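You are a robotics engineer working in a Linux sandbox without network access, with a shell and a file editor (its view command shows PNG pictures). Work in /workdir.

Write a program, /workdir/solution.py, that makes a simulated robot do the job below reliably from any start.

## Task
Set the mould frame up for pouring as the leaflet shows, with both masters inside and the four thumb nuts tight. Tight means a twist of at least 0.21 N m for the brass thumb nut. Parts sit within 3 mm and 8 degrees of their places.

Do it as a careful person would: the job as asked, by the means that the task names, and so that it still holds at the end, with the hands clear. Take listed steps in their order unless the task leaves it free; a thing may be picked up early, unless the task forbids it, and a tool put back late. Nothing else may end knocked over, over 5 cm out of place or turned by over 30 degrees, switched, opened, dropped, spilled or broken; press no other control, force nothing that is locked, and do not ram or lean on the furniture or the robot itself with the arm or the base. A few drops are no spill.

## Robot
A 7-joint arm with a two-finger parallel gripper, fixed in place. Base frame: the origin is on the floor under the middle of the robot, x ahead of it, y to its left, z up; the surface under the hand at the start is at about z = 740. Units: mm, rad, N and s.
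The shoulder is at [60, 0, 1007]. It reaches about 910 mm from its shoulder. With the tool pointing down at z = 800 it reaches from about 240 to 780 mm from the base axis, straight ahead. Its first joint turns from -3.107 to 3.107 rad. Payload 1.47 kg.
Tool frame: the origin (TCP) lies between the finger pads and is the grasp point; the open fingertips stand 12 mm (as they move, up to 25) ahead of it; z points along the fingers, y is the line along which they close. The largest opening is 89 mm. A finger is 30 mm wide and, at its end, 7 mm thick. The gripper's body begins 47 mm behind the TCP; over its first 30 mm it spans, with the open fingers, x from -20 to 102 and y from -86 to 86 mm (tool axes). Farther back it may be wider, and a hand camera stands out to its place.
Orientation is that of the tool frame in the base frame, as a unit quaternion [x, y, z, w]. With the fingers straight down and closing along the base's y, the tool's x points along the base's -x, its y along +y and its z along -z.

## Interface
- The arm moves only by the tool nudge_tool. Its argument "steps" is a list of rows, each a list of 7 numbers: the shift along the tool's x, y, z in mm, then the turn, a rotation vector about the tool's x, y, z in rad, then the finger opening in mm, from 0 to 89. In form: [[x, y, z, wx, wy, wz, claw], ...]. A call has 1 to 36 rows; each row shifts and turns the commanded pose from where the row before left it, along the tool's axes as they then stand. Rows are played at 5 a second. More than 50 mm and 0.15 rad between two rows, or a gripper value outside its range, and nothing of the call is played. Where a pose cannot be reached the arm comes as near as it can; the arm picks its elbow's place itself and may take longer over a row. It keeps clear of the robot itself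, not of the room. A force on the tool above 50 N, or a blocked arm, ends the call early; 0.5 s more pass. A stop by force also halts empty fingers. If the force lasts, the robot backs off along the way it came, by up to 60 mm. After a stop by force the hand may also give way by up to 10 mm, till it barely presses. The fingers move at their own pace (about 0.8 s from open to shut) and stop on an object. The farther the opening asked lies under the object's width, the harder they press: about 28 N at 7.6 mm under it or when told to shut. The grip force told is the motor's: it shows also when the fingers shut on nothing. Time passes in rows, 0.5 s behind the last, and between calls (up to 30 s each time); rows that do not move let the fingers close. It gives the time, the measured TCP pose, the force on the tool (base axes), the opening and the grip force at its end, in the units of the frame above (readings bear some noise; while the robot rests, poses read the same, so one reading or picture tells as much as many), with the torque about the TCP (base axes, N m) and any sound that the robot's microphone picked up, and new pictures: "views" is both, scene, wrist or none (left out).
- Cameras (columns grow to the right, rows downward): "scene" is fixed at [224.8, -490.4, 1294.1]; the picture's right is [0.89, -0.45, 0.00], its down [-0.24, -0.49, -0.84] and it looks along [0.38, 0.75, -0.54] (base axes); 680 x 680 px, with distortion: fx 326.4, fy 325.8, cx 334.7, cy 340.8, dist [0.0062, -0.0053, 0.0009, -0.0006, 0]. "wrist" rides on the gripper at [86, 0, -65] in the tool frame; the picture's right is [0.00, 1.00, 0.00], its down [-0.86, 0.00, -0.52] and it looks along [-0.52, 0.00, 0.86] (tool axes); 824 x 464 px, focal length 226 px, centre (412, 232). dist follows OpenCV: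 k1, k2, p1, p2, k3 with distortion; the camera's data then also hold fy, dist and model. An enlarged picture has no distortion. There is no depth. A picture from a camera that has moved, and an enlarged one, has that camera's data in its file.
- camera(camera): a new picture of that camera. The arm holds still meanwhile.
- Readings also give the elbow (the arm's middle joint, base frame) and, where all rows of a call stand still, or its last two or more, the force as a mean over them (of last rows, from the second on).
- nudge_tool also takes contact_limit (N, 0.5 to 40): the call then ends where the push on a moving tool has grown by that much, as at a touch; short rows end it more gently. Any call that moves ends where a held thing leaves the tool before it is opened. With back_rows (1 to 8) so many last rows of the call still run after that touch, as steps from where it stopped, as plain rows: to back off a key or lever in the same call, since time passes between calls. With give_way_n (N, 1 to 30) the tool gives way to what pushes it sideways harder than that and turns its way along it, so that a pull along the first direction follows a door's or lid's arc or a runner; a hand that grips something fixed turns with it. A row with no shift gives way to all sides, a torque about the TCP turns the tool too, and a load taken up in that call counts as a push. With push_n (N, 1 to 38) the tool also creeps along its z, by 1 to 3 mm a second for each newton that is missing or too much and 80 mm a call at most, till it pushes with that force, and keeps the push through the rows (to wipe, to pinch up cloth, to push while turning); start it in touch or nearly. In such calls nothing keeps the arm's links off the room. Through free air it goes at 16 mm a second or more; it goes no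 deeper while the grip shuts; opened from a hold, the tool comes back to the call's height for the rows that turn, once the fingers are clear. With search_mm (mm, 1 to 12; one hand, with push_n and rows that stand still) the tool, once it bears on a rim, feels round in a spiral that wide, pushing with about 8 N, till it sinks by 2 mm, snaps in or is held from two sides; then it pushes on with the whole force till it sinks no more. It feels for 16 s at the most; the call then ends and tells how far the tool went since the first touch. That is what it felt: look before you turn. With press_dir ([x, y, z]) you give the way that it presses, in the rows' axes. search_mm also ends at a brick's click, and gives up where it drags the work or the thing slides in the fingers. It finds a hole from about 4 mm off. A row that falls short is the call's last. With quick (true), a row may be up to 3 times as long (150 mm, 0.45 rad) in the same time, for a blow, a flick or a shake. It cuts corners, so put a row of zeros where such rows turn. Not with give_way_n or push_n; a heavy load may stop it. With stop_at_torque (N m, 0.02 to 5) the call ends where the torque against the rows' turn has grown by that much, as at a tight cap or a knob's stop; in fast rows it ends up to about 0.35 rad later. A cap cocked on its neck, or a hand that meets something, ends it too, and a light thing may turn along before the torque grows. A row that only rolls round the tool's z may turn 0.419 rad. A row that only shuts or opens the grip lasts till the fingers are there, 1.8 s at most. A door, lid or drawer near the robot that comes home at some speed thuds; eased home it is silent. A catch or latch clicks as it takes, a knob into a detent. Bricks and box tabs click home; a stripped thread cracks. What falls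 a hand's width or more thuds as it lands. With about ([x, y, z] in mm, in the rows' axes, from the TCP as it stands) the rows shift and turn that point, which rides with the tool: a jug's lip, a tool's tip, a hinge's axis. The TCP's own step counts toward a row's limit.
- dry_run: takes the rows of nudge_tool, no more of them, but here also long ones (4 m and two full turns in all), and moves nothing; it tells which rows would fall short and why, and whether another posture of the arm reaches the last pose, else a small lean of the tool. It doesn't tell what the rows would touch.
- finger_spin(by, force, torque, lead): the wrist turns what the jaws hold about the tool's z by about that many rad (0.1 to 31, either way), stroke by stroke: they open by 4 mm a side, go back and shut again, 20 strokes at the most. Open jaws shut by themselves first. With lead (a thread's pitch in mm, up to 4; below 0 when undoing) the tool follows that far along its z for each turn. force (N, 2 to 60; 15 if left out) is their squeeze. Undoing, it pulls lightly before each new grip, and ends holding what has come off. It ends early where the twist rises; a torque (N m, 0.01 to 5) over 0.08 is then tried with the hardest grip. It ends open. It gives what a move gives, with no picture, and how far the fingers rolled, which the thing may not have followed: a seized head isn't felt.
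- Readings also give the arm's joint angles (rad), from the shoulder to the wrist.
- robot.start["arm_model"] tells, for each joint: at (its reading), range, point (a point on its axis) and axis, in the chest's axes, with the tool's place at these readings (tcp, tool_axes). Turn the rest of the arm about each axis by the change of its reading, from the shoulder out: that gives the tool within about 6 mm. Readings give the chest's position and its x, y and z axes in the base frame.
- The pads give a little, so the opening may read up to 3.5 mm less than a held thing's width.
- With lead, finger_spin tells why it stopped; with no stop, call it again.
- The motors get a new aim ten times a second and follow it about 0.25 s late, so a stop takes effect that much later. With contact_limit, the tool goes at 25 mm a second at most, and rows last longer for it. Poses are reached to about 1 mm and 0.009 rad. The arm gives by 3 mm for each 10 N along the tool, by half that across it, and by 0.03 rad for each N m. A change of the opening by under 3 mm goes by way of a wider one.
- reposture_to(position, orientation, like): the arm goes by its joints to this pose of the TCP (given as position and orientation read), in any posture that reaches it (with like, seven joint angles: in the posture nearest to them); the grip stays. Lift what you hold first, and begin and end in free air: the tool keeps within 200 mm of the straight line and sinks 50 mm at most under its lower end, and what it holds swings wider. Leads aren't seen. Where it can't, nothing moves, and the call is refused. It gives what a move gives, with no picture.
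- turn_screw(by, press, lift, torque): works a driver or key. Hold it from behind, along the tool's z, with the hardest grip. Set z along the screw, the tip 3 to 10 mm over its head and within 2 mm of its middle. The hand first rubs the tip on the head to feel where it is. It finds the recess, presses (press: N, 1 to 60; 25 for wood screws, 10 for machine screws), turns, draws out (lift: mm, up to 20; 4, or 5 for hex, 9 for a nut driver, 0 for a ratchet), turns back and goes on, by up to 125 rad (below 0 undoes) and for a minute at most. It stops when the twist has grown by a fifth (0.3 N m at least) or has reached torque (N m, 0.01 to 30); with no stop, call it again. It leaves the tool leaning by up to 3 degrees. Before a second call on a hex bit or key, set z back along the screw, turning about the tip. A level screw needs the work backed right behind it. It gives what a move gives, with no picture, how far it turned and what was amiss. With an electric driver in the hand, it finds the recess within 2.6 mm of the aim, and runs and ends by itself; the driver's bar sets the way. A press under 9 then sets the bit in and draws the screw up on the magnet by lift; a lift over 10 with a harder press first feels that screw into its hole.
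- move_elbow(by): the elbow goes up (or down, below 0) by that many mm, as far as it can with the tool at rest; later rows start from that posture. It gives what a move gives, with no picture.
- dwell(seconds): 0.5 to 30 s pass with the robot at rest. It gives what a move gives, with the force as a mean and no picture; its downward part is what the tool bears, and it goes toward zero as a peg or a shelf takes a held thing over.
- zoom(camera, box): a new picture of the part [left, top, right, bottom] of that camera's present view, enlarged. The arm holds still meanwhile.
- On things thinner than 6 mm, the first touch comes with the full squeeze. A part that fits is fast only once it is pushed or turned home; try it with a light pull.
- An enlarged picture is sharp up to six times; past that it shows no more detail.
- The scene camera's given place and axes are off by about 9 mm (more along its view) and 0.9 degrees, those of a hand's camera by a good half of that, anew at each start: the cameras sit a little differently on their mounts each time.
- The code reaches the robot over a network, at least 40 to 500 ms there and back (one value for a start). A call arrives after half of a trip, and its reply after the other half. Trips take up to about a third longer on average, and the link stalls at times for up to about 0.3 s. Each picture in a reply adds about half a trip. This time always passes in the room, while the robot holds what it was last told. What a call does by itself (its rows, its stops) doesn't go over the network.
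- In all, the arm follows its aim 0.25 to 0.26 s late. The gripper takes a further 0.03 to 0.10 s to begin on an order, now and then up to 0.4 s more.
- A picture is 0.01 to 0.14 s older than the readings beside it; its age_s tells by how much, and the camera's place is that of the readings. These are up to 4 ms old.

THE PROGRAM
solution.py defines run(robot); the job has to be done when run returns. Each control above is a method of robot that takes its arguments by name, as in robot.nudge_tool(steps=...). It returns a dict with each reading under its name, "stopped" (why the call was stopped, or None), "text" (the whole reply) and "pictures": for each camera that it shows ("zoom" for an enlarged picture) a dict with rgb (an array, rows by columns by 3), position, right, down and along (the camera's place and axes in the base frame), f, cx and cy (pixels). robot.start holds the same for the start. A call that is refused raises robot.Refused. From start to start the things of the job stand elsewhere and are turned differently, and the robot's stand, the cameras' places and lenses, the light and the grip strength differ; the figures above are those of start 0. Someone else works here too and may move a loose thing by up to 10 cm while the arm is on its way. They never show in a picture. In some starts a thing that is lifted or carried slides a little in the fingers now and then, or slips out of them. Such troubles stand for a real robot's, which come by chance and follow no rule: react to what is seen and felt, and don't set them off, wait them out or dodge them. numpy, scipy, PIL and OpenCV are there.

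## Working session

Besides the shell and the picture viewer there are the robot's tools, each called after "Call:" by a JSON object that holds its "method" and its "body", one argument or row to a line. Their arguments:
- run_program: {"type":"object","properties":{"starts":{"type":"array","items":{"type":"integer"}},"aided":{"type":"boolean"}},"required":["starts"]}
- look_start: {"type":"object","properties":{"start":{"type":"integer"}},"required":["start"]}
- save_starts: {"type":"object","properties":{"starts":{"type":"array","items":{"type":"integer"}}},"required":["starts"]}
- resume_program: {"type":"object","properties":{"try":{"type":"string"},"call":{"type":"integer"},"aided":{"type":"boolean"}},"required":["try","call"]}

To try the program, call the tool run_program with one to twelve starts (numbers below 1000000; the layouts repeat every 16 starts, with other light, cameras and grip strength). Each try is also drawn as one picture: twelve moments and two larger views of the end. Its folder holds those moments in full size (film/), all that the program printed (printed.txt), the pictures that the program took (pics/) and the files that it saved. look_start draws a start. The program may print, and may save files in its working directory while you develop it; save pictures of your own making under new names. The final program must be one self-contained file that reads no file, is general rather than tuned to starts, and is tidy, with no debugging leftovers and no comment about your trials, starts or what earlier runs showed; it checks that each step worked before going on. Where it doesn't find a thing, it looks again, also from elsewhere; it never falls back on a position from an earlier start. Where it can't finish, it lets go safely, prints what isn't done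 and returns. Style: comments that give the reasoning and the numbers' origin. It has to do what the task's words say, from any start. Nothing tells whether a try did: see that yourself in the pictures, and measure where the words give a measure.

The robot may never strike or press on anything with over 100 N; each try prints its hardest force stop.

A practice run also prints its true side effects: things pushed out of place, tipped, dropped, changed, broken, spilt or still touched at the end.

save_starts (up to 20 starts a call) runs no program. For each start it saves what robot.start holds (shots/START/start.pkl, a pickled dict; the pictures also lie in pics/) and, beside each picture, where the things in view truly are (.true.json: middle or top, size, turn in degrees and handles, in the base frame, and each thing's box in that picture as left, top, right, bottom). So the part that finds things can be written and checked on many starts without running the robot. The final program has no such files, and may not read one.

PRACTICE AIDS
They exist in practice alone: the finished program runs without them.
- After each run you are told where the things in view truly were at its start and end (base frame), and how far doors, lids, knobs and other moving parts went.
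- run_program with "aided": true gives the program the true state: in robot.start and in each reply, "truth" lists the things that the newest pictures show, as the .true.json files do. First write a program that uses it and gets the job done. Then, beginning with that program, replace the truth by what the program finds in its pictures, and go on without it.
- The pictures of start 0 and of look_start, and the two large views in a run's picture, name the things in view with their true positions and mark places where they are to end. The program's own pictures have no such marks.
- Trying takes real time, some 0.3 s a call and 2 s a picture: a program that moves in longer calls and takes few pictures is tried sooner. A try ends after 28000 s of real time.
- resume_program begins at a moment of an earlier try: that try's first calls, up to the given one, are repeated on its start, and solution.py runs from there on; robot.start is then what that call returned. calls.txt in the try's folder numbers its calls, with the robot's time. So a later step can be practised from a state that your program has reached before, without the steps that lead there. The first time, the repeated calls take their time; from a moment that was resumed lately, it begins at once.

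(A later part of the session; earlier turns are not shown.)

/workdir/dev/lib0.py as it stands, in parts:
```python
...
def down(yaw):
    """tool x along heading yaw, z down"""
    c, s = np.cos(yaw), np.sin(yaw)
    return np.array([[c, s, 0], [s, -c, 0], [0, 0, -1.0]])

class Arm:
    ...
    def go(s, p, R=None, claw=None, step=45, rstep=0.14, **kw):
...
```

Call:
{"method": "run_program", "body": {
  "starts": [0],
  "aided": true
}}

```text
start 0: the program ran to its end; ended at 4 s after 11 calls; force stops 0; side effects: none; picture: runs/003_start0/film.png
truly, at the start (base frame, mm): mould frame base middle [435.0, 274.0, 788.0], turned -53.0 degrees; toadstool master middle [262.0, 209.0, 762.0], turned -45.0 degrees; acorn master middle [318.0, 188.0, 762.0], turned 17.0 degrees; blue register key middle [219.0, 302.0, 751.0], turned -161.0 degrees; blue register key middle [789.0, 85.0, 751.0], turned 173.0 degrees; blue register key middle [384.0, 116.0, 751.0], turned -151.0 degrees; blue register key middle [675.0, 112.0, 751.0], turned -26.0 degrees; slotted corner post middle [299.0, 251.0, 770.0], turned 47.0 degrees; slotted corner post middle [180.0, 354.0, 770.0], turned 156.0 degrees; slotted corner post middle [234.0, 508.0, 770.0], turned 26.0 degrees; slotted corner post middle [364.0, 160.0, 770.0], turned 47.0 degrees; short acrylic wall middle [516.0, 116.0, 778.0], turned -49.0 degrees; short acrylic wall middle [543.0, 140.0, 778.0], turned -49.0 degrees; long acrylic wall middle [571.0, 165.0, 778.0], turned -49.0 degrees; long acrylic wall middle [599.0, 189.0, 778.0], turned -49.0 degrees; teal top plate middle [300.0, 409.0, 758.0], turned -45.0 degrees
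truly, at the end (base frame, mm): mould frame base middle [435.0, 274.0, 788.0], turned -53.0 degrees; toadstool master middle [262.0, 209.0, 762.0], turned -45.0 degrees; acorn master middle [318.0, 188.0, 762.0], turned 17.0 degrees; blue register key middle [219.0, 302.0, 751.0], turned -161.0 degrees; blue register key middle [789.0, 85.0, 751.0], turned 173.0 degrees; blue register key middle [384.0, 116.0, 751.0], turned -151.0 degrees; blue register key middle [675.0, 112.0, 751.0], turned -26.0 degrees; slotted corner post middle [299.0, 251.0, 770.0], turned 47.0 degrees; slotted corner post middle [180.0, 354.0, 770.0], turned 156.0 degrees; slotted corner post middle [234.0, 508.0, 770.0], turned 26.0 degrees; slotted corner post middle [364.0, 160.0, 770.0], turned 47.0 degrees; short acrylic wall middle [516.0, 116.0, 778.0], turned -49.0 degrees; short acrylic wall middle [543.0, 140.0, 778.0], turned -49.0 degrees; long acrylic wall middle [571.0, 165.0, 778.0], turned -49.0 degrees; long acrylic wall middle [599.0, 189.0, 778.0], turned -49.0 degrees; teal top plate middle [300.0, 409.0, 758.0], turned -45.0 degrees
t: 2.9
position: [491.7, 315.9, 1010.5]
orientation: [-0.306, 0.919, 0.078, 0.235]
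force: [0.5, 0.7, 0.5]
torque: [-0.02, -0.02, -0.01]
grip_width: 88.9
grasp_force: 0.1
joint angles: [1.333, -0.154, -0.686, 2.238, -0.18, 0.527, -3.026]
elbow: [89.6, -12.1, 1304.5]
joints allow a turn about the tool's z of: [6.109, 0.0]
chest position: [0.0, 0.1, 1007.0]
chest axes: [[1.0, 0.0, 0.0], [0.0, 1.0, 0.0], [0.0, 0.0, 1.0]]
```

```bash
cd /workdir; ls runs/003_start0/pics; python3 -c "
import cv2,numpy as np
ims=[cv2.imread(f'runs/003_start0/pics/{i:03d}_zoom.png') for i in range(3,12)]
k=824/220
W=int(530*k)+5;H=int(344*k)+5
M=np.zeros((H,W,3),np.uint8)
i=0
for y in (0,110,220):
  for x in (180,340,490):
    X=int((x-180)*k);Y=int(y*k);M[Y:Y+464,X:X+824]=ims[i];i+=1
M=M[::-1,::-1]
cv2.imwrite('pics/leaf.png',M);print(M.shape)
"
```

```text
000_scene.json
000_scene.png
000_wrist.json
000_wrist.png
002_scene.json
002_scene.png
002_wrist.json
002_wrist.png
003_zoom.json
003_zoom.png
004_zoom.json
004_zoom.png
005_zoom.json
005_zoom.png
006_zoom.json
006_zoom.png
007_zoom.json
007_zoom.png
008_zoom.json
008_zoom.png
009_zoom.json
009_zoom.png
010_zoom.json
010_zoom.png
011_zoom.json
011_zoom.png
(1293, 1990, 3)
```

View /workdir/pics/leaf.png

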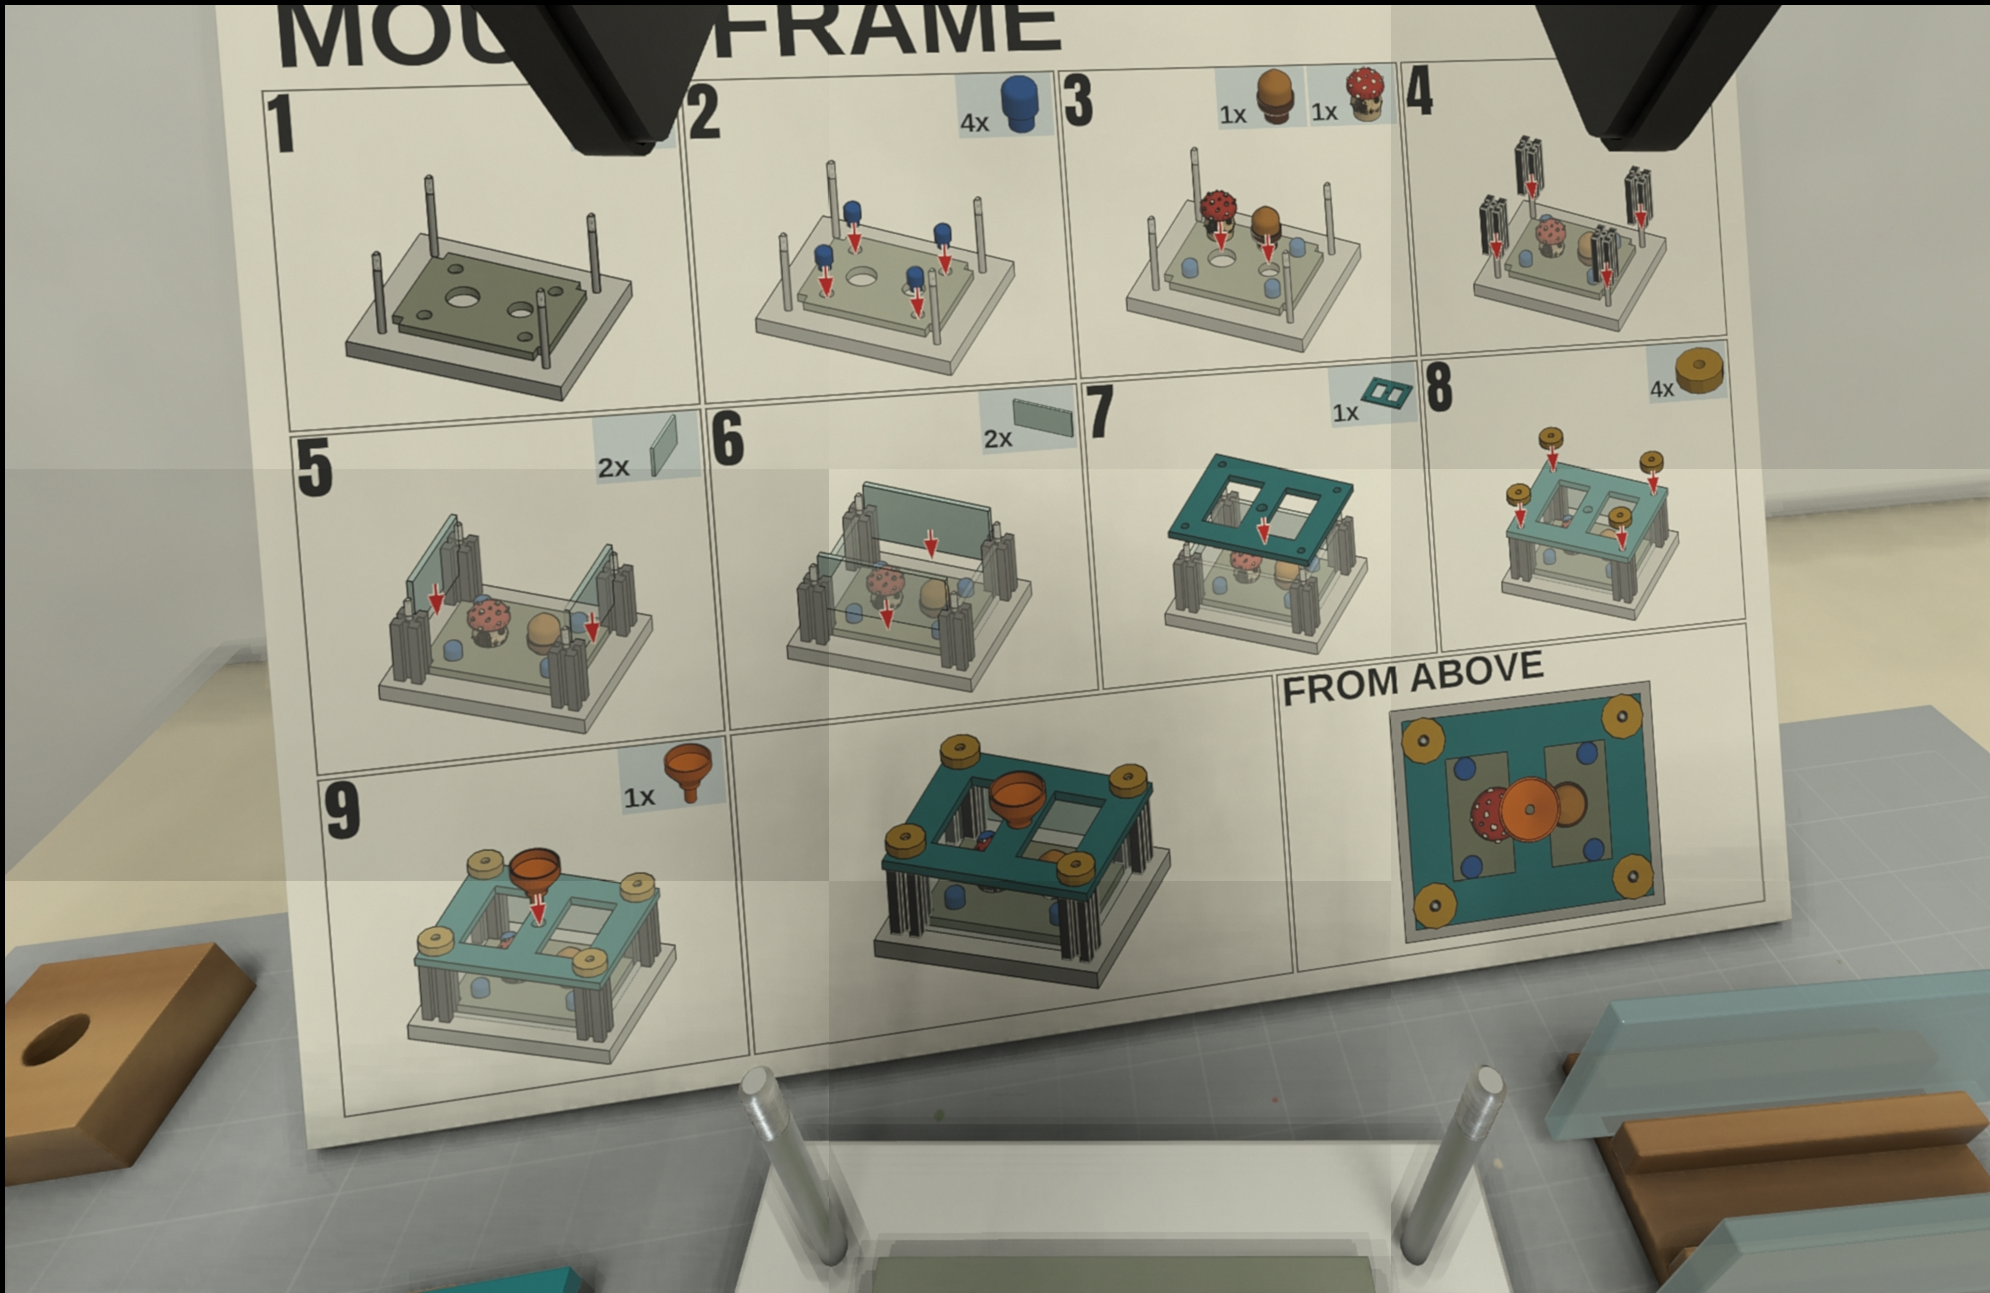

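```bash
cd /workdir; cat >> dev/lib0.py <<'EOF'

def proj(pic, P):
    d = np.asarray(P, float) - pic['position']
    z = d @ pic['along']
    return np.stack([pic['cx'] + pic['f'] * (d @ pic['right']) / z, pic['cy'] + pic['f'] * (d @ pic['down']) / z], -1)

def zoom_at(robot, pic, P, k):
    u, v = proj(pic, P)
    w, h = 824 / k, 464 / k
    l = float(np.clip(u - w / 2, 0, 824 - w)); t = float(np.clip(v - h / 2, 0, 464 - h))
    return robot.zoom(camera='wrist', box=[l, t, l + w, t + h])
EOF
cat dev/lib0.py > solution.py; cat >> solution.py <<'EOF'

def run(robot):
    a = Arm(robot)
    yaw = np.radians(20)
    u = np.array([np.cos(yaw), np.sin(yaw),0])
    R = down(yaw+np.pi)
    for name,P,z,k in [('base',[435,274,760],900,2),('post',[299,251,790],860,5),('toad',[262,209,762],860,3),('key',[384,116,751],840,6),('nuts',[480,40,745],850,2),('walls',[550,150,778],900,2),('plate',[300,409,758],900,2),('funnel',[345,540,770],900,2.5)]:
        P=np.array(P,float)
        for off in (86,-40):
            r = a.go([*(P+u*off)[:2], z], R, views='wrist')
            r2 = zoom_at(robot, r['pictures']['wrist'], P, k)
            print(name, off, r2['text'], r['position'], a.p.round(1), [t['name'] for t in r2.get('truth',[])])
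            for t in r2.get('truth',[])+r.get('truth',[]):
                if not any(w in t['name'] for w in ('key','post','wall','master','base','plate')): print('   ',t)
EOF
```

```text
(no output)
```

Call:
{"method": "run_program", "body": {
  "starts": [0],
  "aided": true
}}

```text
start 0: the program ran to its end; ended at 30 s after 32 calls; force stops 0; side effects: none; picture: runs/004_start0/film.png
truly, at the start (base frame, mm): mould frame base middle [435.0, 274.0, 788.0], turned -53.0 degrees; toadstool master middle [262.0, 209.0, 762.0], turned -45.0 degrees; acorn master middle [318.0, 188.0, 762.0], turned 17.0 degrees; blue register key middle [219.0, 302.0, 751.0], turned -161.0 degrees; blue register key middle [789.0, 85.0, 751.0], turned 173.0 degrees; blue register key middle [384.0, 116.0, 751.0], turned -151.0 degrees; blue register key middle [675.0, 112.0, 751.0], turned -26.0 degrees; slotted corner post middle [299.0, 251.0, 770.0], turned 47.0 degrees; slotted corner post middle [180.0, 354.0, 770.0], turned 156.0 degrees; slotted corner post middle [234.0, 508.0, 770.0], turned 26.0 degrees; slotted corner post middle [364.0, 160.0, 770.0], turned 47.0 degrees; short acrylic wall middle [516.0, 116.0, 778.0], turned -49.0 degrees; short acrylic wall middle [543.0, 140.0, 778.0], turned -49.0 degrees; long acrylic wall middle [571.0, 165.0, 778.0], turned -49.0 degrees; long acrylic wall middle [599.0, 189.0, 778.0], turned -49.0 degrees; teal top plate middle [300.0, 409.0, 758.0], turned -45.0 degrees
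truly, at the end (base frame, mm): mould frame base middle [435.0, 265.0, 788.0], turned -49.0 degrees; toadstool master middle [262.0, 209.0, 762.0], turned -45.0 degrees; acorn master middle [318.0, 188.0, 762.0], turned 17.0 degrees; blue register key middle [219.0, 302.0, 751.0], turned -161.0 degrees; blue register key middle [789.0, 85.0, 751.0], turned 173.0 degrees; blue register key middle [384.0, 116.0, 751.0], turned -151.0 degrees; blue register key middle [675.0, 112.0, 751.0], turned -26.0 degrees; slotted corner post middle [299.0, 251.0, 770.0], turned 47.0 degrees; slotted corner post middle [180.0, 354.0, 770.0], turned 156.0 degrees; slotted corner post middle [234.0, 508.0, 770.0], turned 26.0 degrees; slotted corner post middle [364.0, 160.0, 770.0], turned 47.0 degrees; short acrylic wall middle [516.0, 116.0, 778.0], turned -49.0 degrees; short acrylic wall middle [543.0, 140.0, 778.0], turned -49.0 degrees; long acrylic wall middle [571.0, 165.0, 778.0], turned -49.0 degrees; long acrylic wall middle [599.0, 189.0, 778.0], turned -49.0 degrees; teal top plate middle [300.0, 409.0, 758.0], turned -45.0 degrees
e base', 'toadstool master', 'acorn master', 'blue register key', 'blue register key', 'blue register key', 'blue register key', 'slotted corner post', 'slotted corner post', 'slotted corner post', 'slotted corner post', 'short acrylic wall', 'short acrylic wall', 'long acrylic wall', 'long acrylic wall', 'teal top plate']
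walls -40 2.00 times; it has an f, cx and cy of its own [513.1, 135.7, 899.7] [512.4 136.3 900. ] ['mould frame base', 'toadstool master', 'acorn master', 'blue register key', 'blue register key', 'blue register key', 'blue register key', 'slotted corner post', 'slotted corner post', 'slotted corner post', 'slotted corner post', 'short acrylic wall', 'short acrylic wall', 'long acrylic wall', 'long acrylic wall', 'teal top plate']
plate 86 2.00 times; it has an f, cx and cy of its own [379.2, 437.9, 901.2] [380.8 438.4 900. ] ['mould frame base', 'toadstool master', 'acorn master', 'blue register key', 'blue register key', 'blue register key', 'blue register key', 'slotted corner post', 'slotted corner post', 'slotted corner post', 'slotted corner post', 'short acrylic wall', 'short acrylic wall', 'long acrylic wall', 'long acrylic wall', 'teal top plate']
plate -40 2.00 times; it has an f, cx and cy of its own [263.1, 395.6, 902.0] [262.4 395.3 900. ] ['mould frame base', 'toadstool master', 'acorn master', 'blue register key', 'blue register key', 'blue register key', 'blue register key', 'slotted corner post', 'slotted corner post', 'slotted corner post', 'slotted corner post', 'short acrylic wall', 'short acrylic wall', 'long acrylic wall', 'long acrylic wall', 'teal top plate']
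funnel 86 2.50 times; it has an f, cx and cy of its own [426.1, 568.7, 904.1] [425.8 569.4 900. ] ['mould frame base', 'toadstool master', 'acorn master', 'blue register key', 'blue register key', 'blue register key', 'blue register key', 'slotted corner post', 'slotted corner post', 'slotted corner post', 'slotted corner post', 'short acrylic wall', 'short acrylic wall', 'long acrylic wall', 'long acrylic wall', 'teal top plate']
funnel -40 2.50 times; it has an f, cx and cy of its own [308.9, 526.3, 899.3] [307.4 526.3 900. ] ['mould frame base', 'toadstool master', 'acorn master', 'blue register key', 'blue register key', 'blue register key', 'blue register key', 'slotted corner post', 'slotted corner post', 'slotted corner post', 'slotted corner post', 'short acrylic wall', 'short acrylic wall', 'long acrylic wall', 'long acrylic wall', 'teal top plate']
```

```bash
cd /workdir; cut -c1-120 runs/004_start0/printed.txt; cat > dev/mont.py <<'EOF'
import sys,cv2,numpy as np
def mont(files,out,cols=2,scale=1.0):
    ims=[cv2.imread(f) if isinstance(f,str) else f for f in files]
    h=max(i.shape[0] for i in ims);w=max(i.shape[1] for i in ims)
    rows=(len(ims)+cols-1)//cols
    M=np.zeros((rows*h,cols*w,3),np.uint8)
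    for k,i in enumerate(ims):
        i=i.copy()
        if isinstance(files[k],str): cv2.putText(i,files[k].split('/')[-1],(5,18),0,0.6,(0,255,255),1)
        M[k//cols*h:k//cols*h+i.shape[0],k%cols*w:k%cols*w+i.shape[1]]=i
    if scale!=1: M=cv2.resize(M,None,fx=scale,fy=scale,interpolation=cv2.INTER_AREA)
    cv2.imwrite(out,M)
if __name__=='__main__':
    mont(sys.argv[4:],sys.argv[1],int(sys.argv[2]),float(sys.argv[3]))
EOF
cd runs/004_start0/pics; python3 ../../../dev/mont.py /workdir/pics/m1.png 2 1 002_zoom.png 004_zoom.png 006_zoom.png 008_zoom.png 010_zoom.png 012_zoom.png;  python3 ../../../dev/mont.py /workdir/pics/m2.png 2 1 014_zoom.png 016_zoom.png 018_zoom.png 020_zoom.png 022_zoom.png 024_zoom.png; python3 ../../../dev/mont.py /workdir/pics/m3.png 2 1 026_zoom.png 028_zoom.png 030_zoom.png 032_zoom.png 005_wrist.png 001_wrist.png
```

```text
base 86 2.00 times; it has an f, cx and cy of its own [516.7, 304.4, 900.6] [515.8 303.4 900. ] ['mould frame base', 'to
base -40 2.00 times; it has an f, cx and cy of its own [397.9, 260.8, 900.7] [397.4 260.3 900. ] ['mould frame base', 't
post 86 5.00 times; it has an f, cx and cy of its own [379.1, 280.0, 860.6] [379.8 280.4 860. ] ['mould frame base', 'to
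post -40 5.00 times; it has an f, cx and cy of its own [260.6, 238.4, 860.1] [261.4 237.3 860. ] ['mould frame base', 't
toad 86 3.00 times; it has an f, cx and cy of its own [343.7, 240.0, 861.7] [342.8 238.4 860. ] ['mould frame base', 'to
toad -40 3.00 times; it has an f, cx and cy of its own [223.5, 197.5, 860.3] [224.4 195.3 860. ] ['mould frame base', 't
key 86 5.99 times; it has an f, cx and cy of its own [462.4, 148.6, 840.8] [464.8 145.4 840. ] ['mould frame base', 'toa
key -40 6.00 times; it has an f, cx and cy of its own [347.0, 102.1, 840.5] [346.4 102.3 840. ] ['mould frame base', 'to
nuts 86 2.00 times; it has an f, cx and cy of its own [562.4, 70.5, 849.9] [560.8  69.4 850. ] ['mould frame base', 'toa
nuts -40 2.00 times; it has an f, cx and cy of its own [442.8, 25.6, 851.0] [442.4  26.3 850. ] ['mould frame base', 'to
walls 86 2.00 times; it has an f, cx and cy of its own [630.7, 179.9, 897.2] [630.8 179.4 900. ] ['mould frame base', 't
walls -40 2.00 times; it has an f, cx and cy of its own [513.1, 135.7, 899.7] [512.4 136.3 900. ] ['mould frame base', '
plate 86 2.00 times; it has an f, cx and cy of its own [379.2, 437.9, 901.2] [380.8 438.4 900. ] ['mould frame base', 't
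plate -40 2.00 times; it has an f, cx and cy of its own [263.1, 395.6, 902.0] [262.4 395.3 900. ] ['mould frame base', '
funnel 86 2.50 times; it has an f, cx and cy of its own [426.1, 568.7, 904.1] [425.8 569.4 900. ] ['mould frame base', '
funnel -40 2.50 times; it has an f, cx and cy of its own [308.9, 526.3, 899.3] [307.4 526.3 900. ] ['mould frame base', [ WARN:0@0.034] global loadsave.cpp:275 findDecoder imread_('008_zoom.png'): can't open/read file: check file path/integrity
[ WARN:0@0.034] global loadsave.cpp:275 findDecoder imread_('010_zoom.png'): can't open/read file: check file path/integrity
[ WARN:0@0.034] global loadsave.cpp:275 findDecoder imread_('012_zoom.png'): can't open/read file: check file path/integrity
Traceback (most recent call last):
  File "/workdir/runs/004_start0/pics/../../../dev/mont.py", line 14, in <module>
    mont(sys.argv[4:],sys.argv[1],int(sys.argv[2]),float(sys.argv[3]))
    ~~~~^^^^^^^^^^^^^^^^^^^^^^^^^^^^^^^^^^^^^^^^^^^^^^^^^^^^^^^^^^^^^^
  File "/workdir/runs/004_start0/pics/../../../dev/mont.py", line 4, in mont
    h=max(i.shape[0] for i in ims);w=max(i.shape[1] for i in ims)
  File "/workdir/runs/004_start0/pics/../../../dev/mont.py", line 4, in <genexpr>
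    h=max(i.shape[0] for i in ims);w=max(i.shape[1] for i in ims)
          ^^^^^^^
AttributeError: 'NoneType' object has no attribute 'shape'
[ WARN:0@0.006] global loadsave.cpp:275 findDecoder imread_('014_zoom.png'): can't open/read file: check file path/integrity
[ WARN:0@0.037] global loadsave.cpp:275 findDecoder imread_('024_zoom.png'): can't open/read file: check file path/integrity
Traceback (most recent call last):
  File "/workdir/runs/004_start0/pics/../../../dev/mont.py", line 14, in <module>
    mont(sys.argv[4:],sys.argv[1],int(sys.argv[2]),float(sys.argv[3]))
    ~~~~^^^^^^^^^^^^^^^^^^^^^^^^^^^^^^^^^^^^^^^^^^^^^^^^^^^^^^^^^^^^^^
  File "/workdir/runs/004_start0/pics/../../../dev/mont.py", line 4, in mont
    h=max(i.shape[0] for i in ims);w=max(i.shape[1] for i in ims)
  File "/workdir/runs/004_start0/pics/../../../dev/mont.py", line 4, in <genexpr>
    h=max(i.shape[0] for i in ims);w=max(i.shape[1] for i in ims)
          ^^^^^^^
AttributeError: 'NoneType' object has no attribute 'shape'
[ WARN:0@0.005] global loadsave.cpp:275 findDecoder imread_('026_zoom.png'): can't open/read file: check file path/integrity
[ WARN:0@0.005] global loadsave.cpp:275 findDecoder imread_('028_zoom.png'): can't open/read file: check file path/integrity
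Traceback (most recent call last):
  File "/workdir/runs/004_start0/pics/../../../dev/mont.py", line 14, in <module>
    mont(sys.argv[4:],sys.argv[1],int(sys.argv[2]),float(sys.argv[3]))
    ~~~~^^^^^^^^^^^^^^^^^^^^^^^^^^^^^^^^^^^^^^^^^^^^^^^^^^^^^^^^^^^^^^
  File "/workdir/runs/004_start0/pics/../../../dev/mont.py", line 4, in mont
    h=max(i.shape[0] for i in ims);w=max(i.shape[1] for i in ims)
  File "/workdir/runs/004_start0/pics/../../../dev/mont.py", line 4, in <genexpr>
    h=max(i.shape[0] for i in ims);w=max(i.shape[1] for i in ims)
          ^^^^^^^
AttributeError: 'NoneType' object has no attribute 'shape'
```

View /workdir/pics/m1.png

```text
The path /workdir/pics/m1.png does not exist. Please provide a valid path.
```

View /workdir/pics/m2.png

```text
The path /workdir/pics/m2.png does not exist. Please provide a valid path.
```

View /workdir/pics/m3.png

```text
The path /workdir/pics/m3.png does not exist. Please provide a valid path.
```

```bash
cd /workdir; ls runs/004_start0/pics runs/004_start0; df -h /workdir
```

```text
runs/004_start0:
calls.txt
film
film.png
pics
printed.txt
solution.py

runs/004_start0/pics:
000_scene.json
000_scene.png
000_wrist.json
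000_wrist.png
001_wrist.json
001_wrist.png
002_zoom.json
002_zoom.png
003_wrist.json
003_wrist.png
004_zoom.json
004_zoom.png
005_wrist.json
005_wrist.png
006_zoom.json
006_zoom.png
007_wrist.json
007_wrist.png
009_zoom.json
009_zoom.png
010_wrist.json
010_wrist.png
011_zoom.json
011_zoom.png
012_wrist.json
012_wrist.png
013_zoom.json
013_zoom.png
014_wrist.json
014_wrist.png
016_zoom.json
016_zoom.png
017_wrist.json
017_wrist.png
018_zoom.json
018_zoom.png
019_wrist.json
019_wrist.png
020_zoom.json
020_zoom.png
021_wrist.json
021_wrist.png
022_zoom.json
022_zoom.png
023_wrist.json
023_wrist.png
025_zoom.json
025_zoom.png
026_wrist.json
026_wrist.png
027_zoom.json
027_zoom.png
028_wrist.json
028_wrist.png
030_zoom.json
030_zoom.png
031_wrist.json
031_wrist.png
032_zoom.json
032_zoom.png
033_wrist.json
033_wrist.png
035_zoom.json
035_zoom.png
036_wrist.json
036_wrist.png
037_zoom.json
037_zoom.png
Filesystem      Size  Used Avail Use% Mounted on
/dev/vda        252G  1.4G   80G   2% /
```

```bash
cd /workdir/runs/004_start0/pics; Z=($(ls *_zoom.png)); python3 ../../../dev/mont.py /workdir/pics/m1.png 2 1 ${Z[@]:0:6};  python3 ../../../dev/mont.py /workdir/pics/m2.png 2 1 ${Z[@]:6:6}; python3 ../../../dev/mont.py /workdir/pics/m3.png 2 1 ${Z[@]:12:4} 005_wrist.png 001_wrist.png
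```

```text
(no output)
```

View /workdir/pics/m1.png

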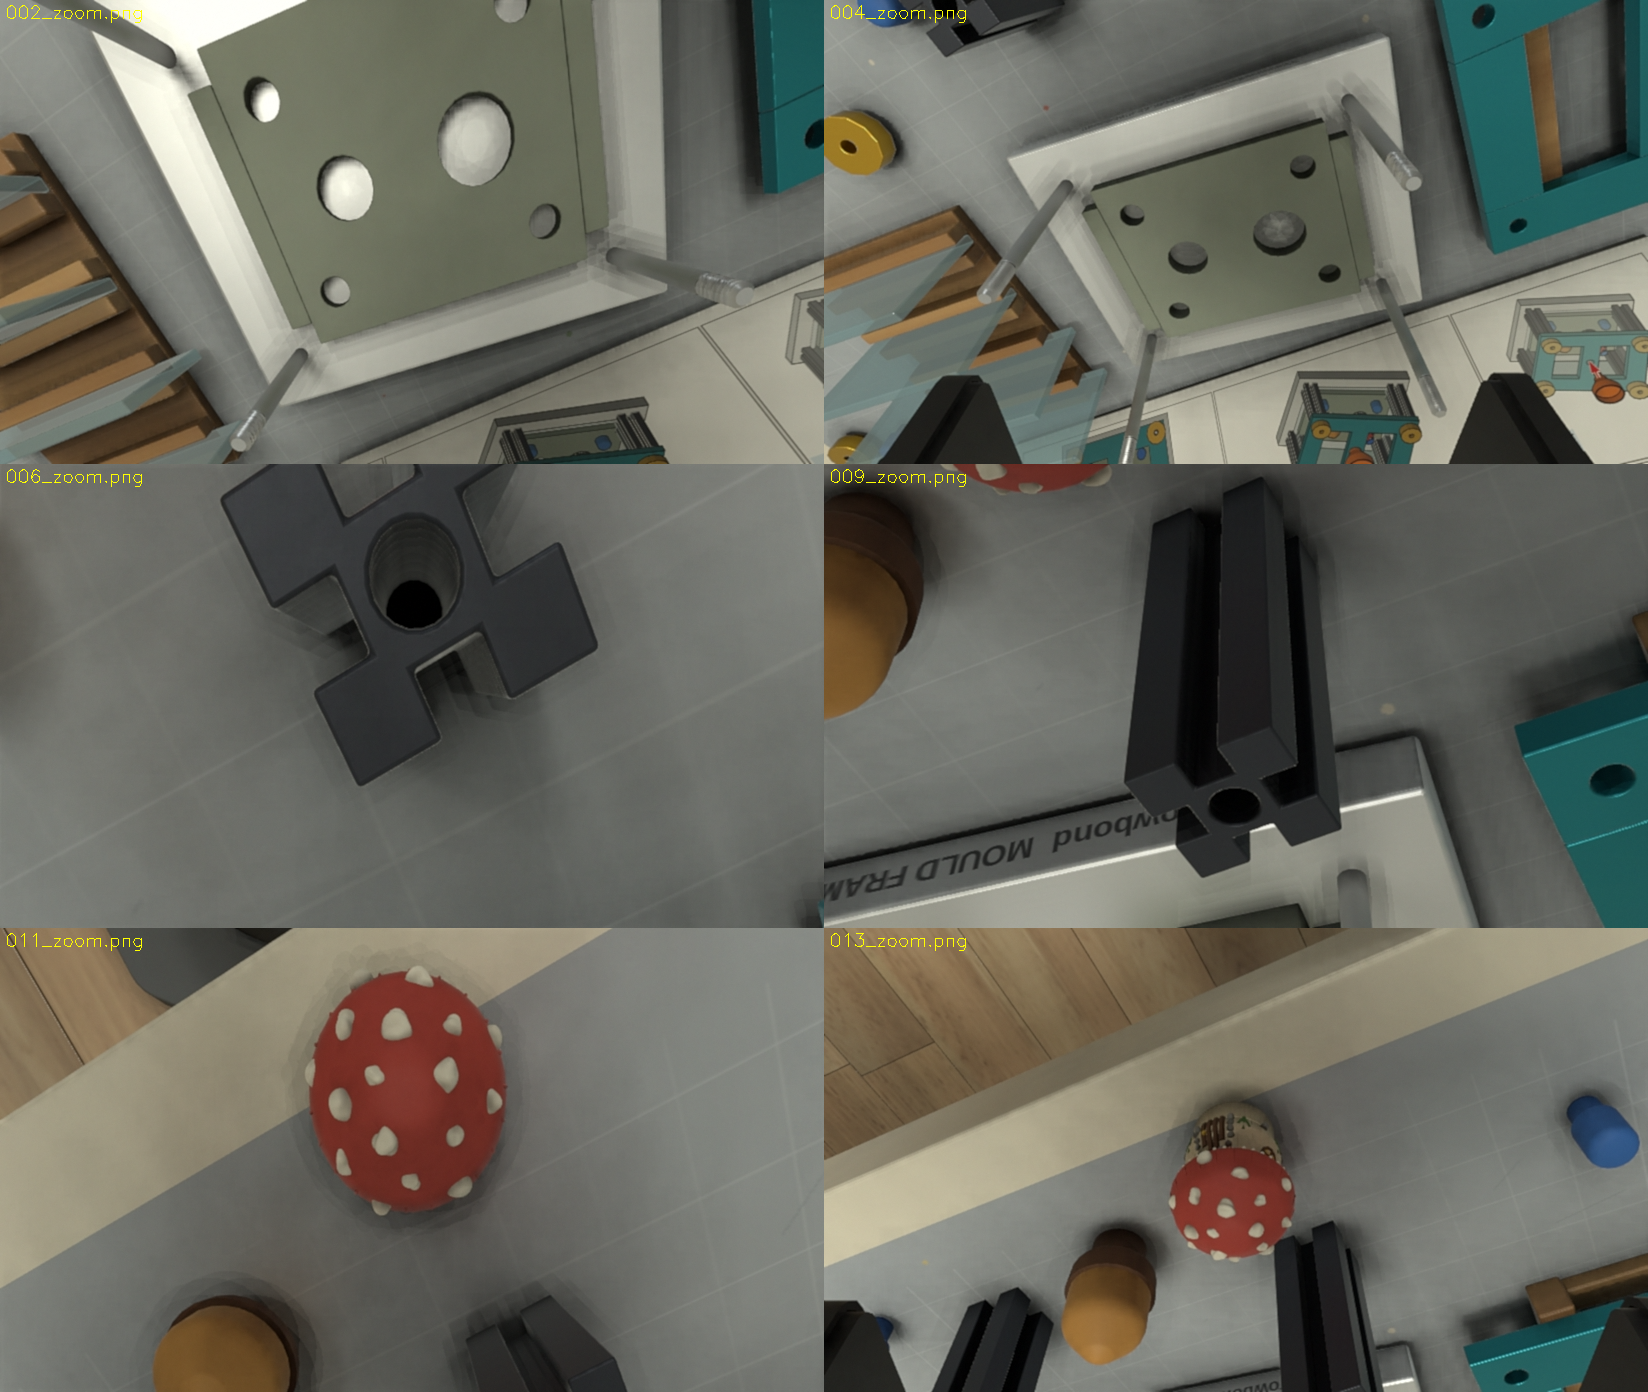

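View /workdir/pics/m2.png

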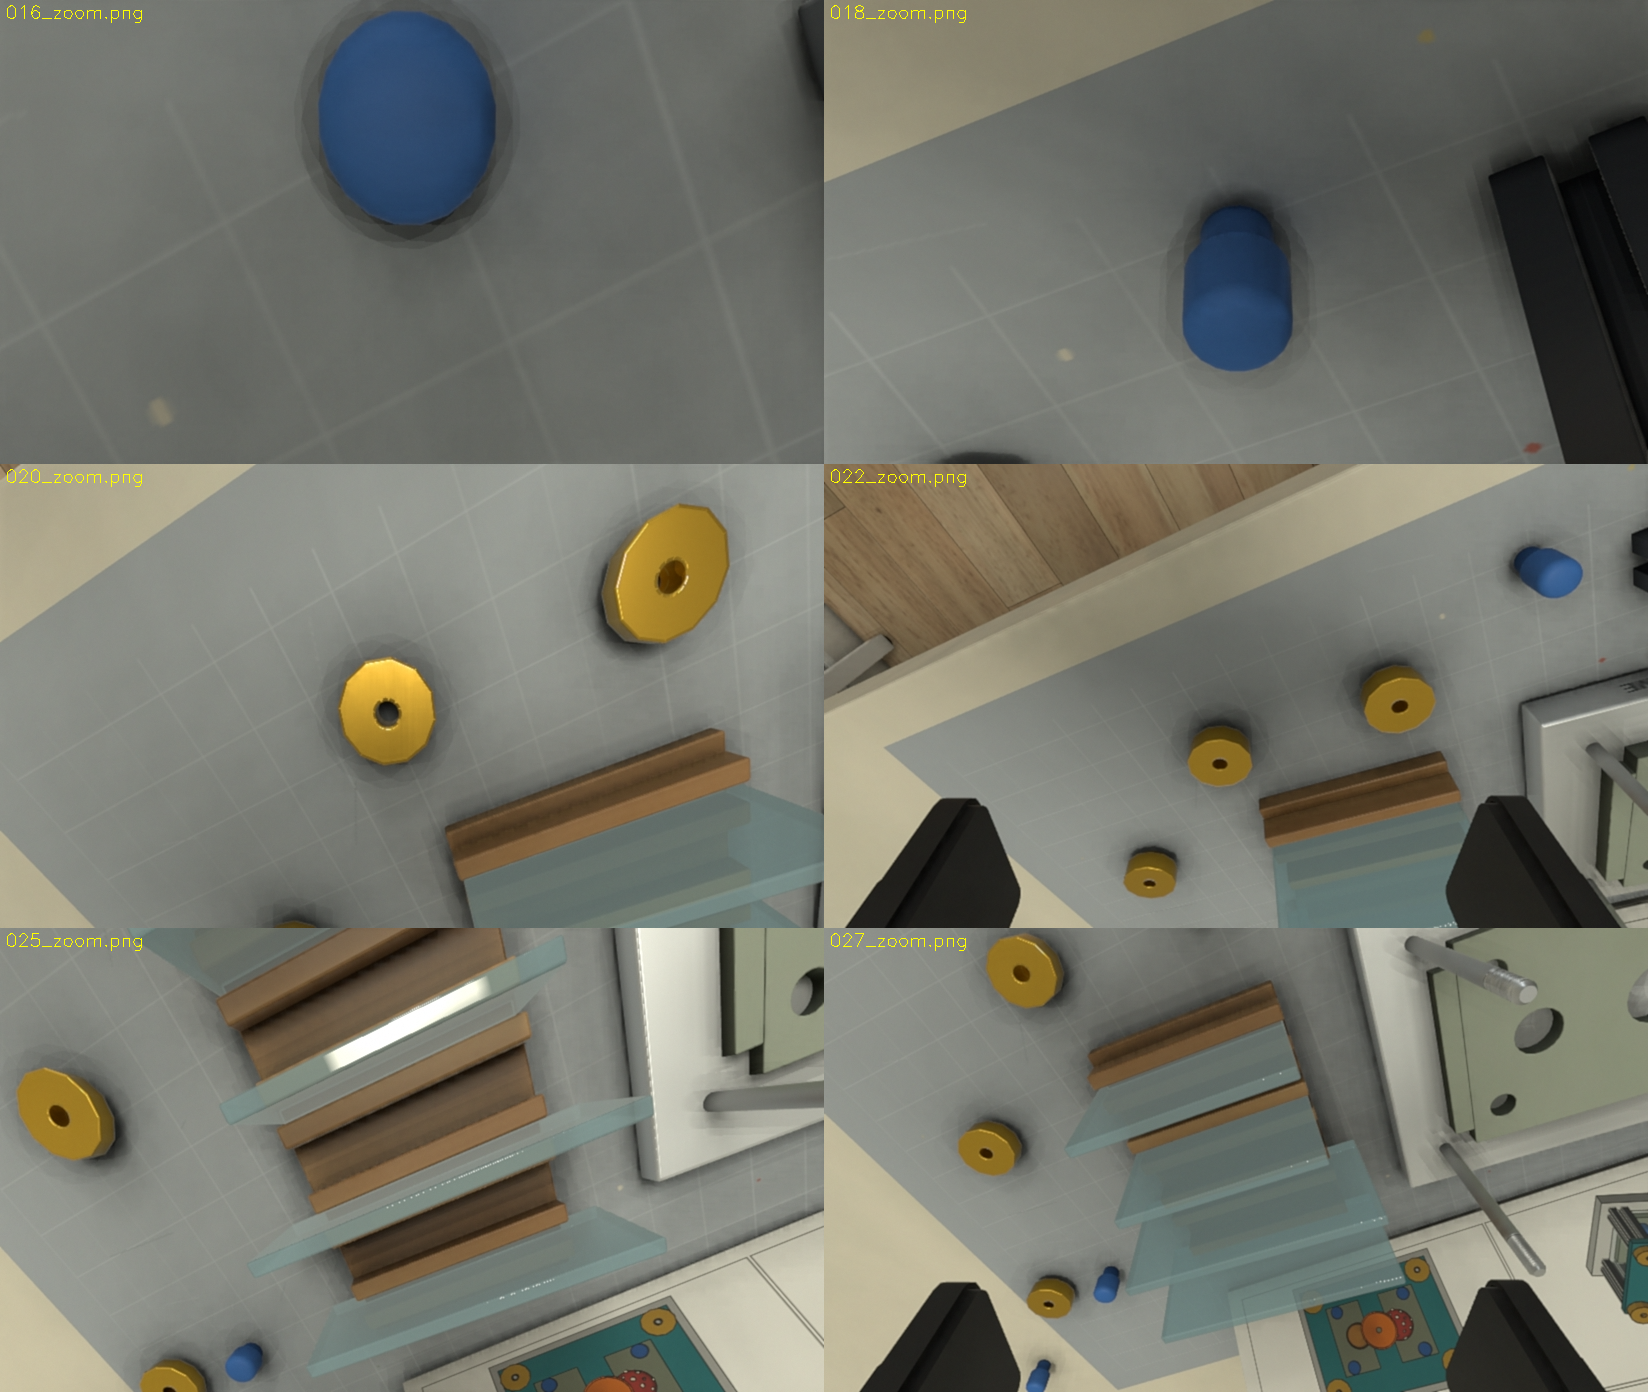

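View /workdir/pics/m3.png

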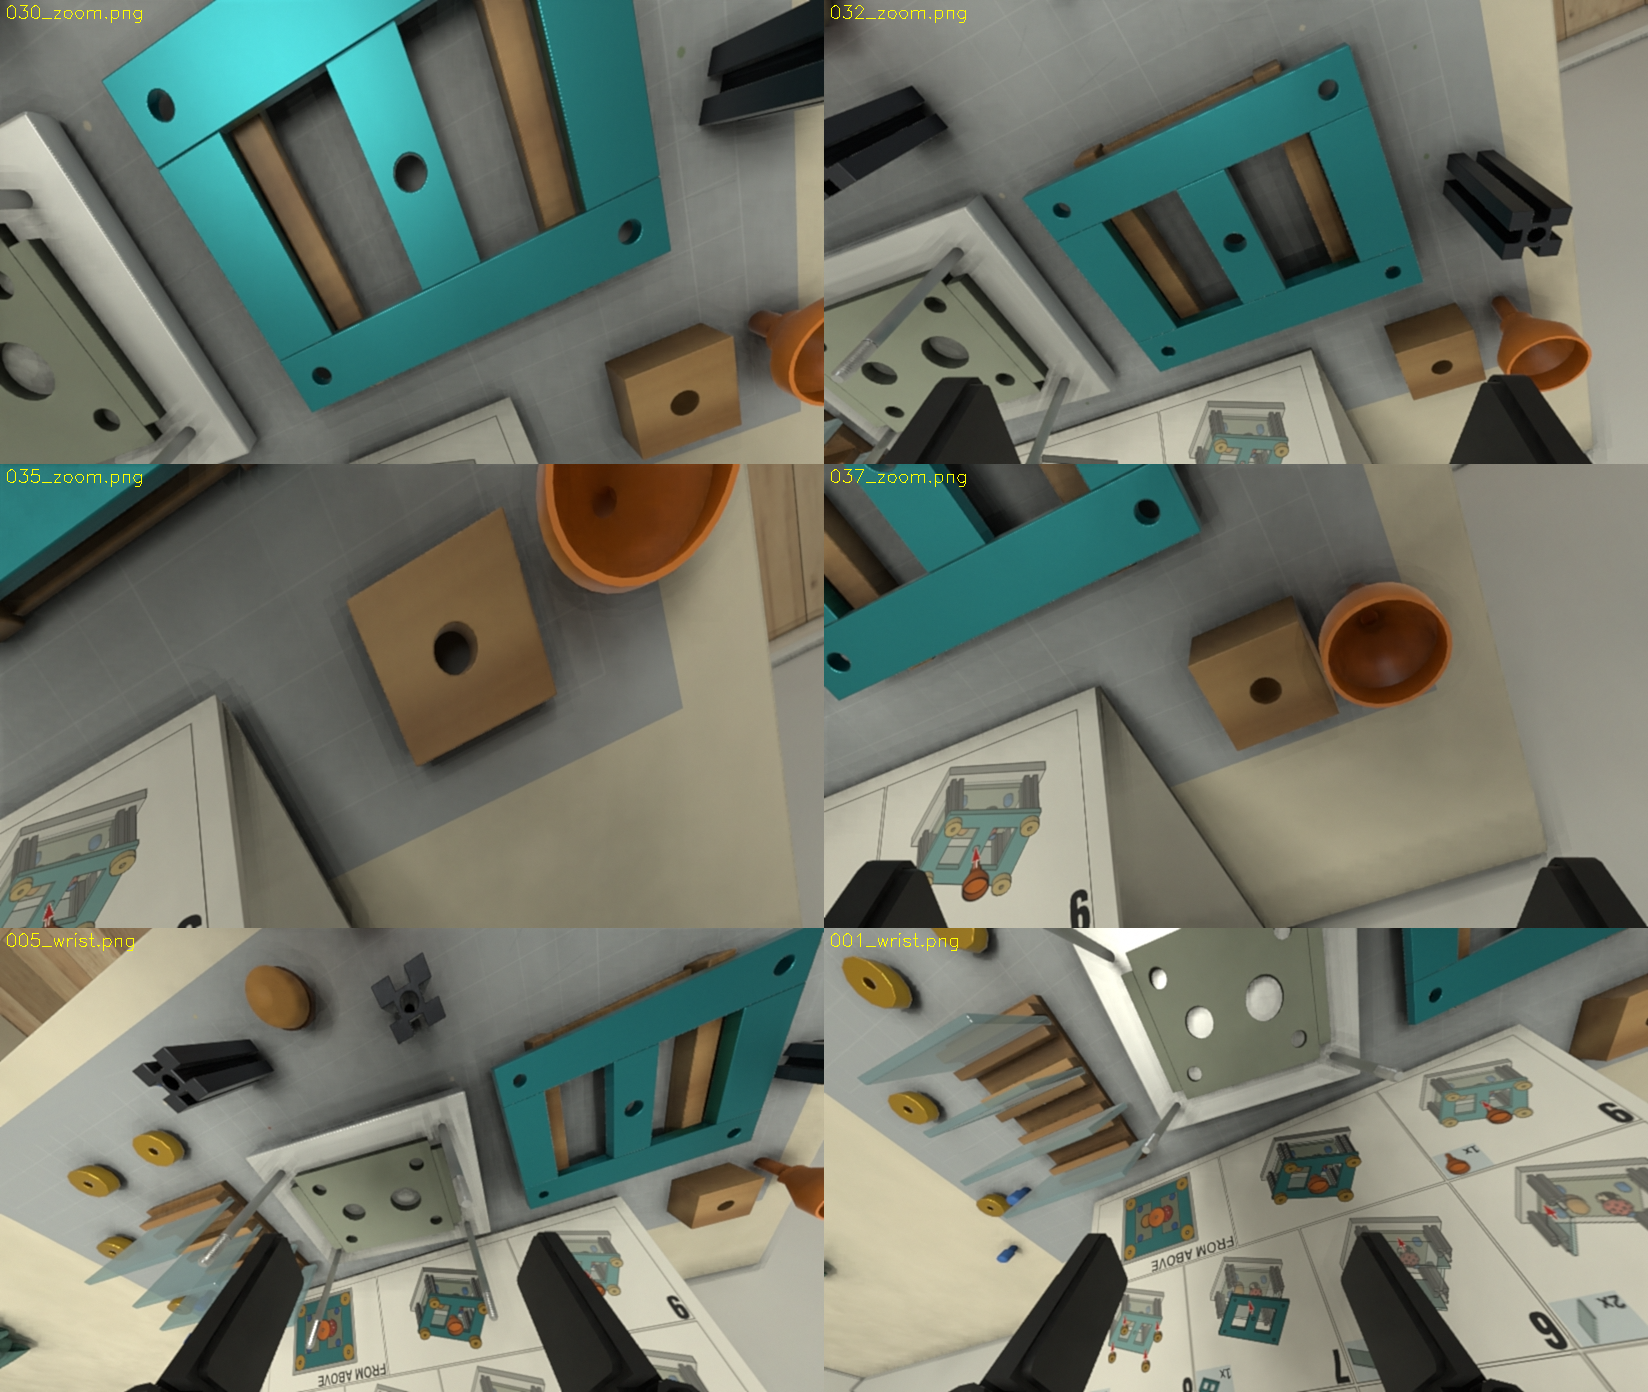

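```bash
cd /workdir; python3 - <<'EOF'
import pickle,cv2,sys
sys.path.insert(0,'dev')
from mont import mont
W=[];S=[]
for s in range(16):
    d=pickle.load(open(f'shots/{s}/start.pkl','rb'))
    w=d['pictures']['wrist']['rgb'][:,:,::-1].copy(); cv2.putText(w,str(s),(5,30),0,1,(0,0,255),2); W.append(w)
    w=d['pictures']['scene']['rgb'][:,:,::-1].copy(); cv2.putText(w,str(s),(5,30),0,1,(0,0,255),2); S.append(w)
mont(W[:8],'pics/w1.png',2);mont(W[8:],'pics/w2.png',2);mont(S,'pics/s1.png',4,0.72)
EOF
```

```text
(no output)
```

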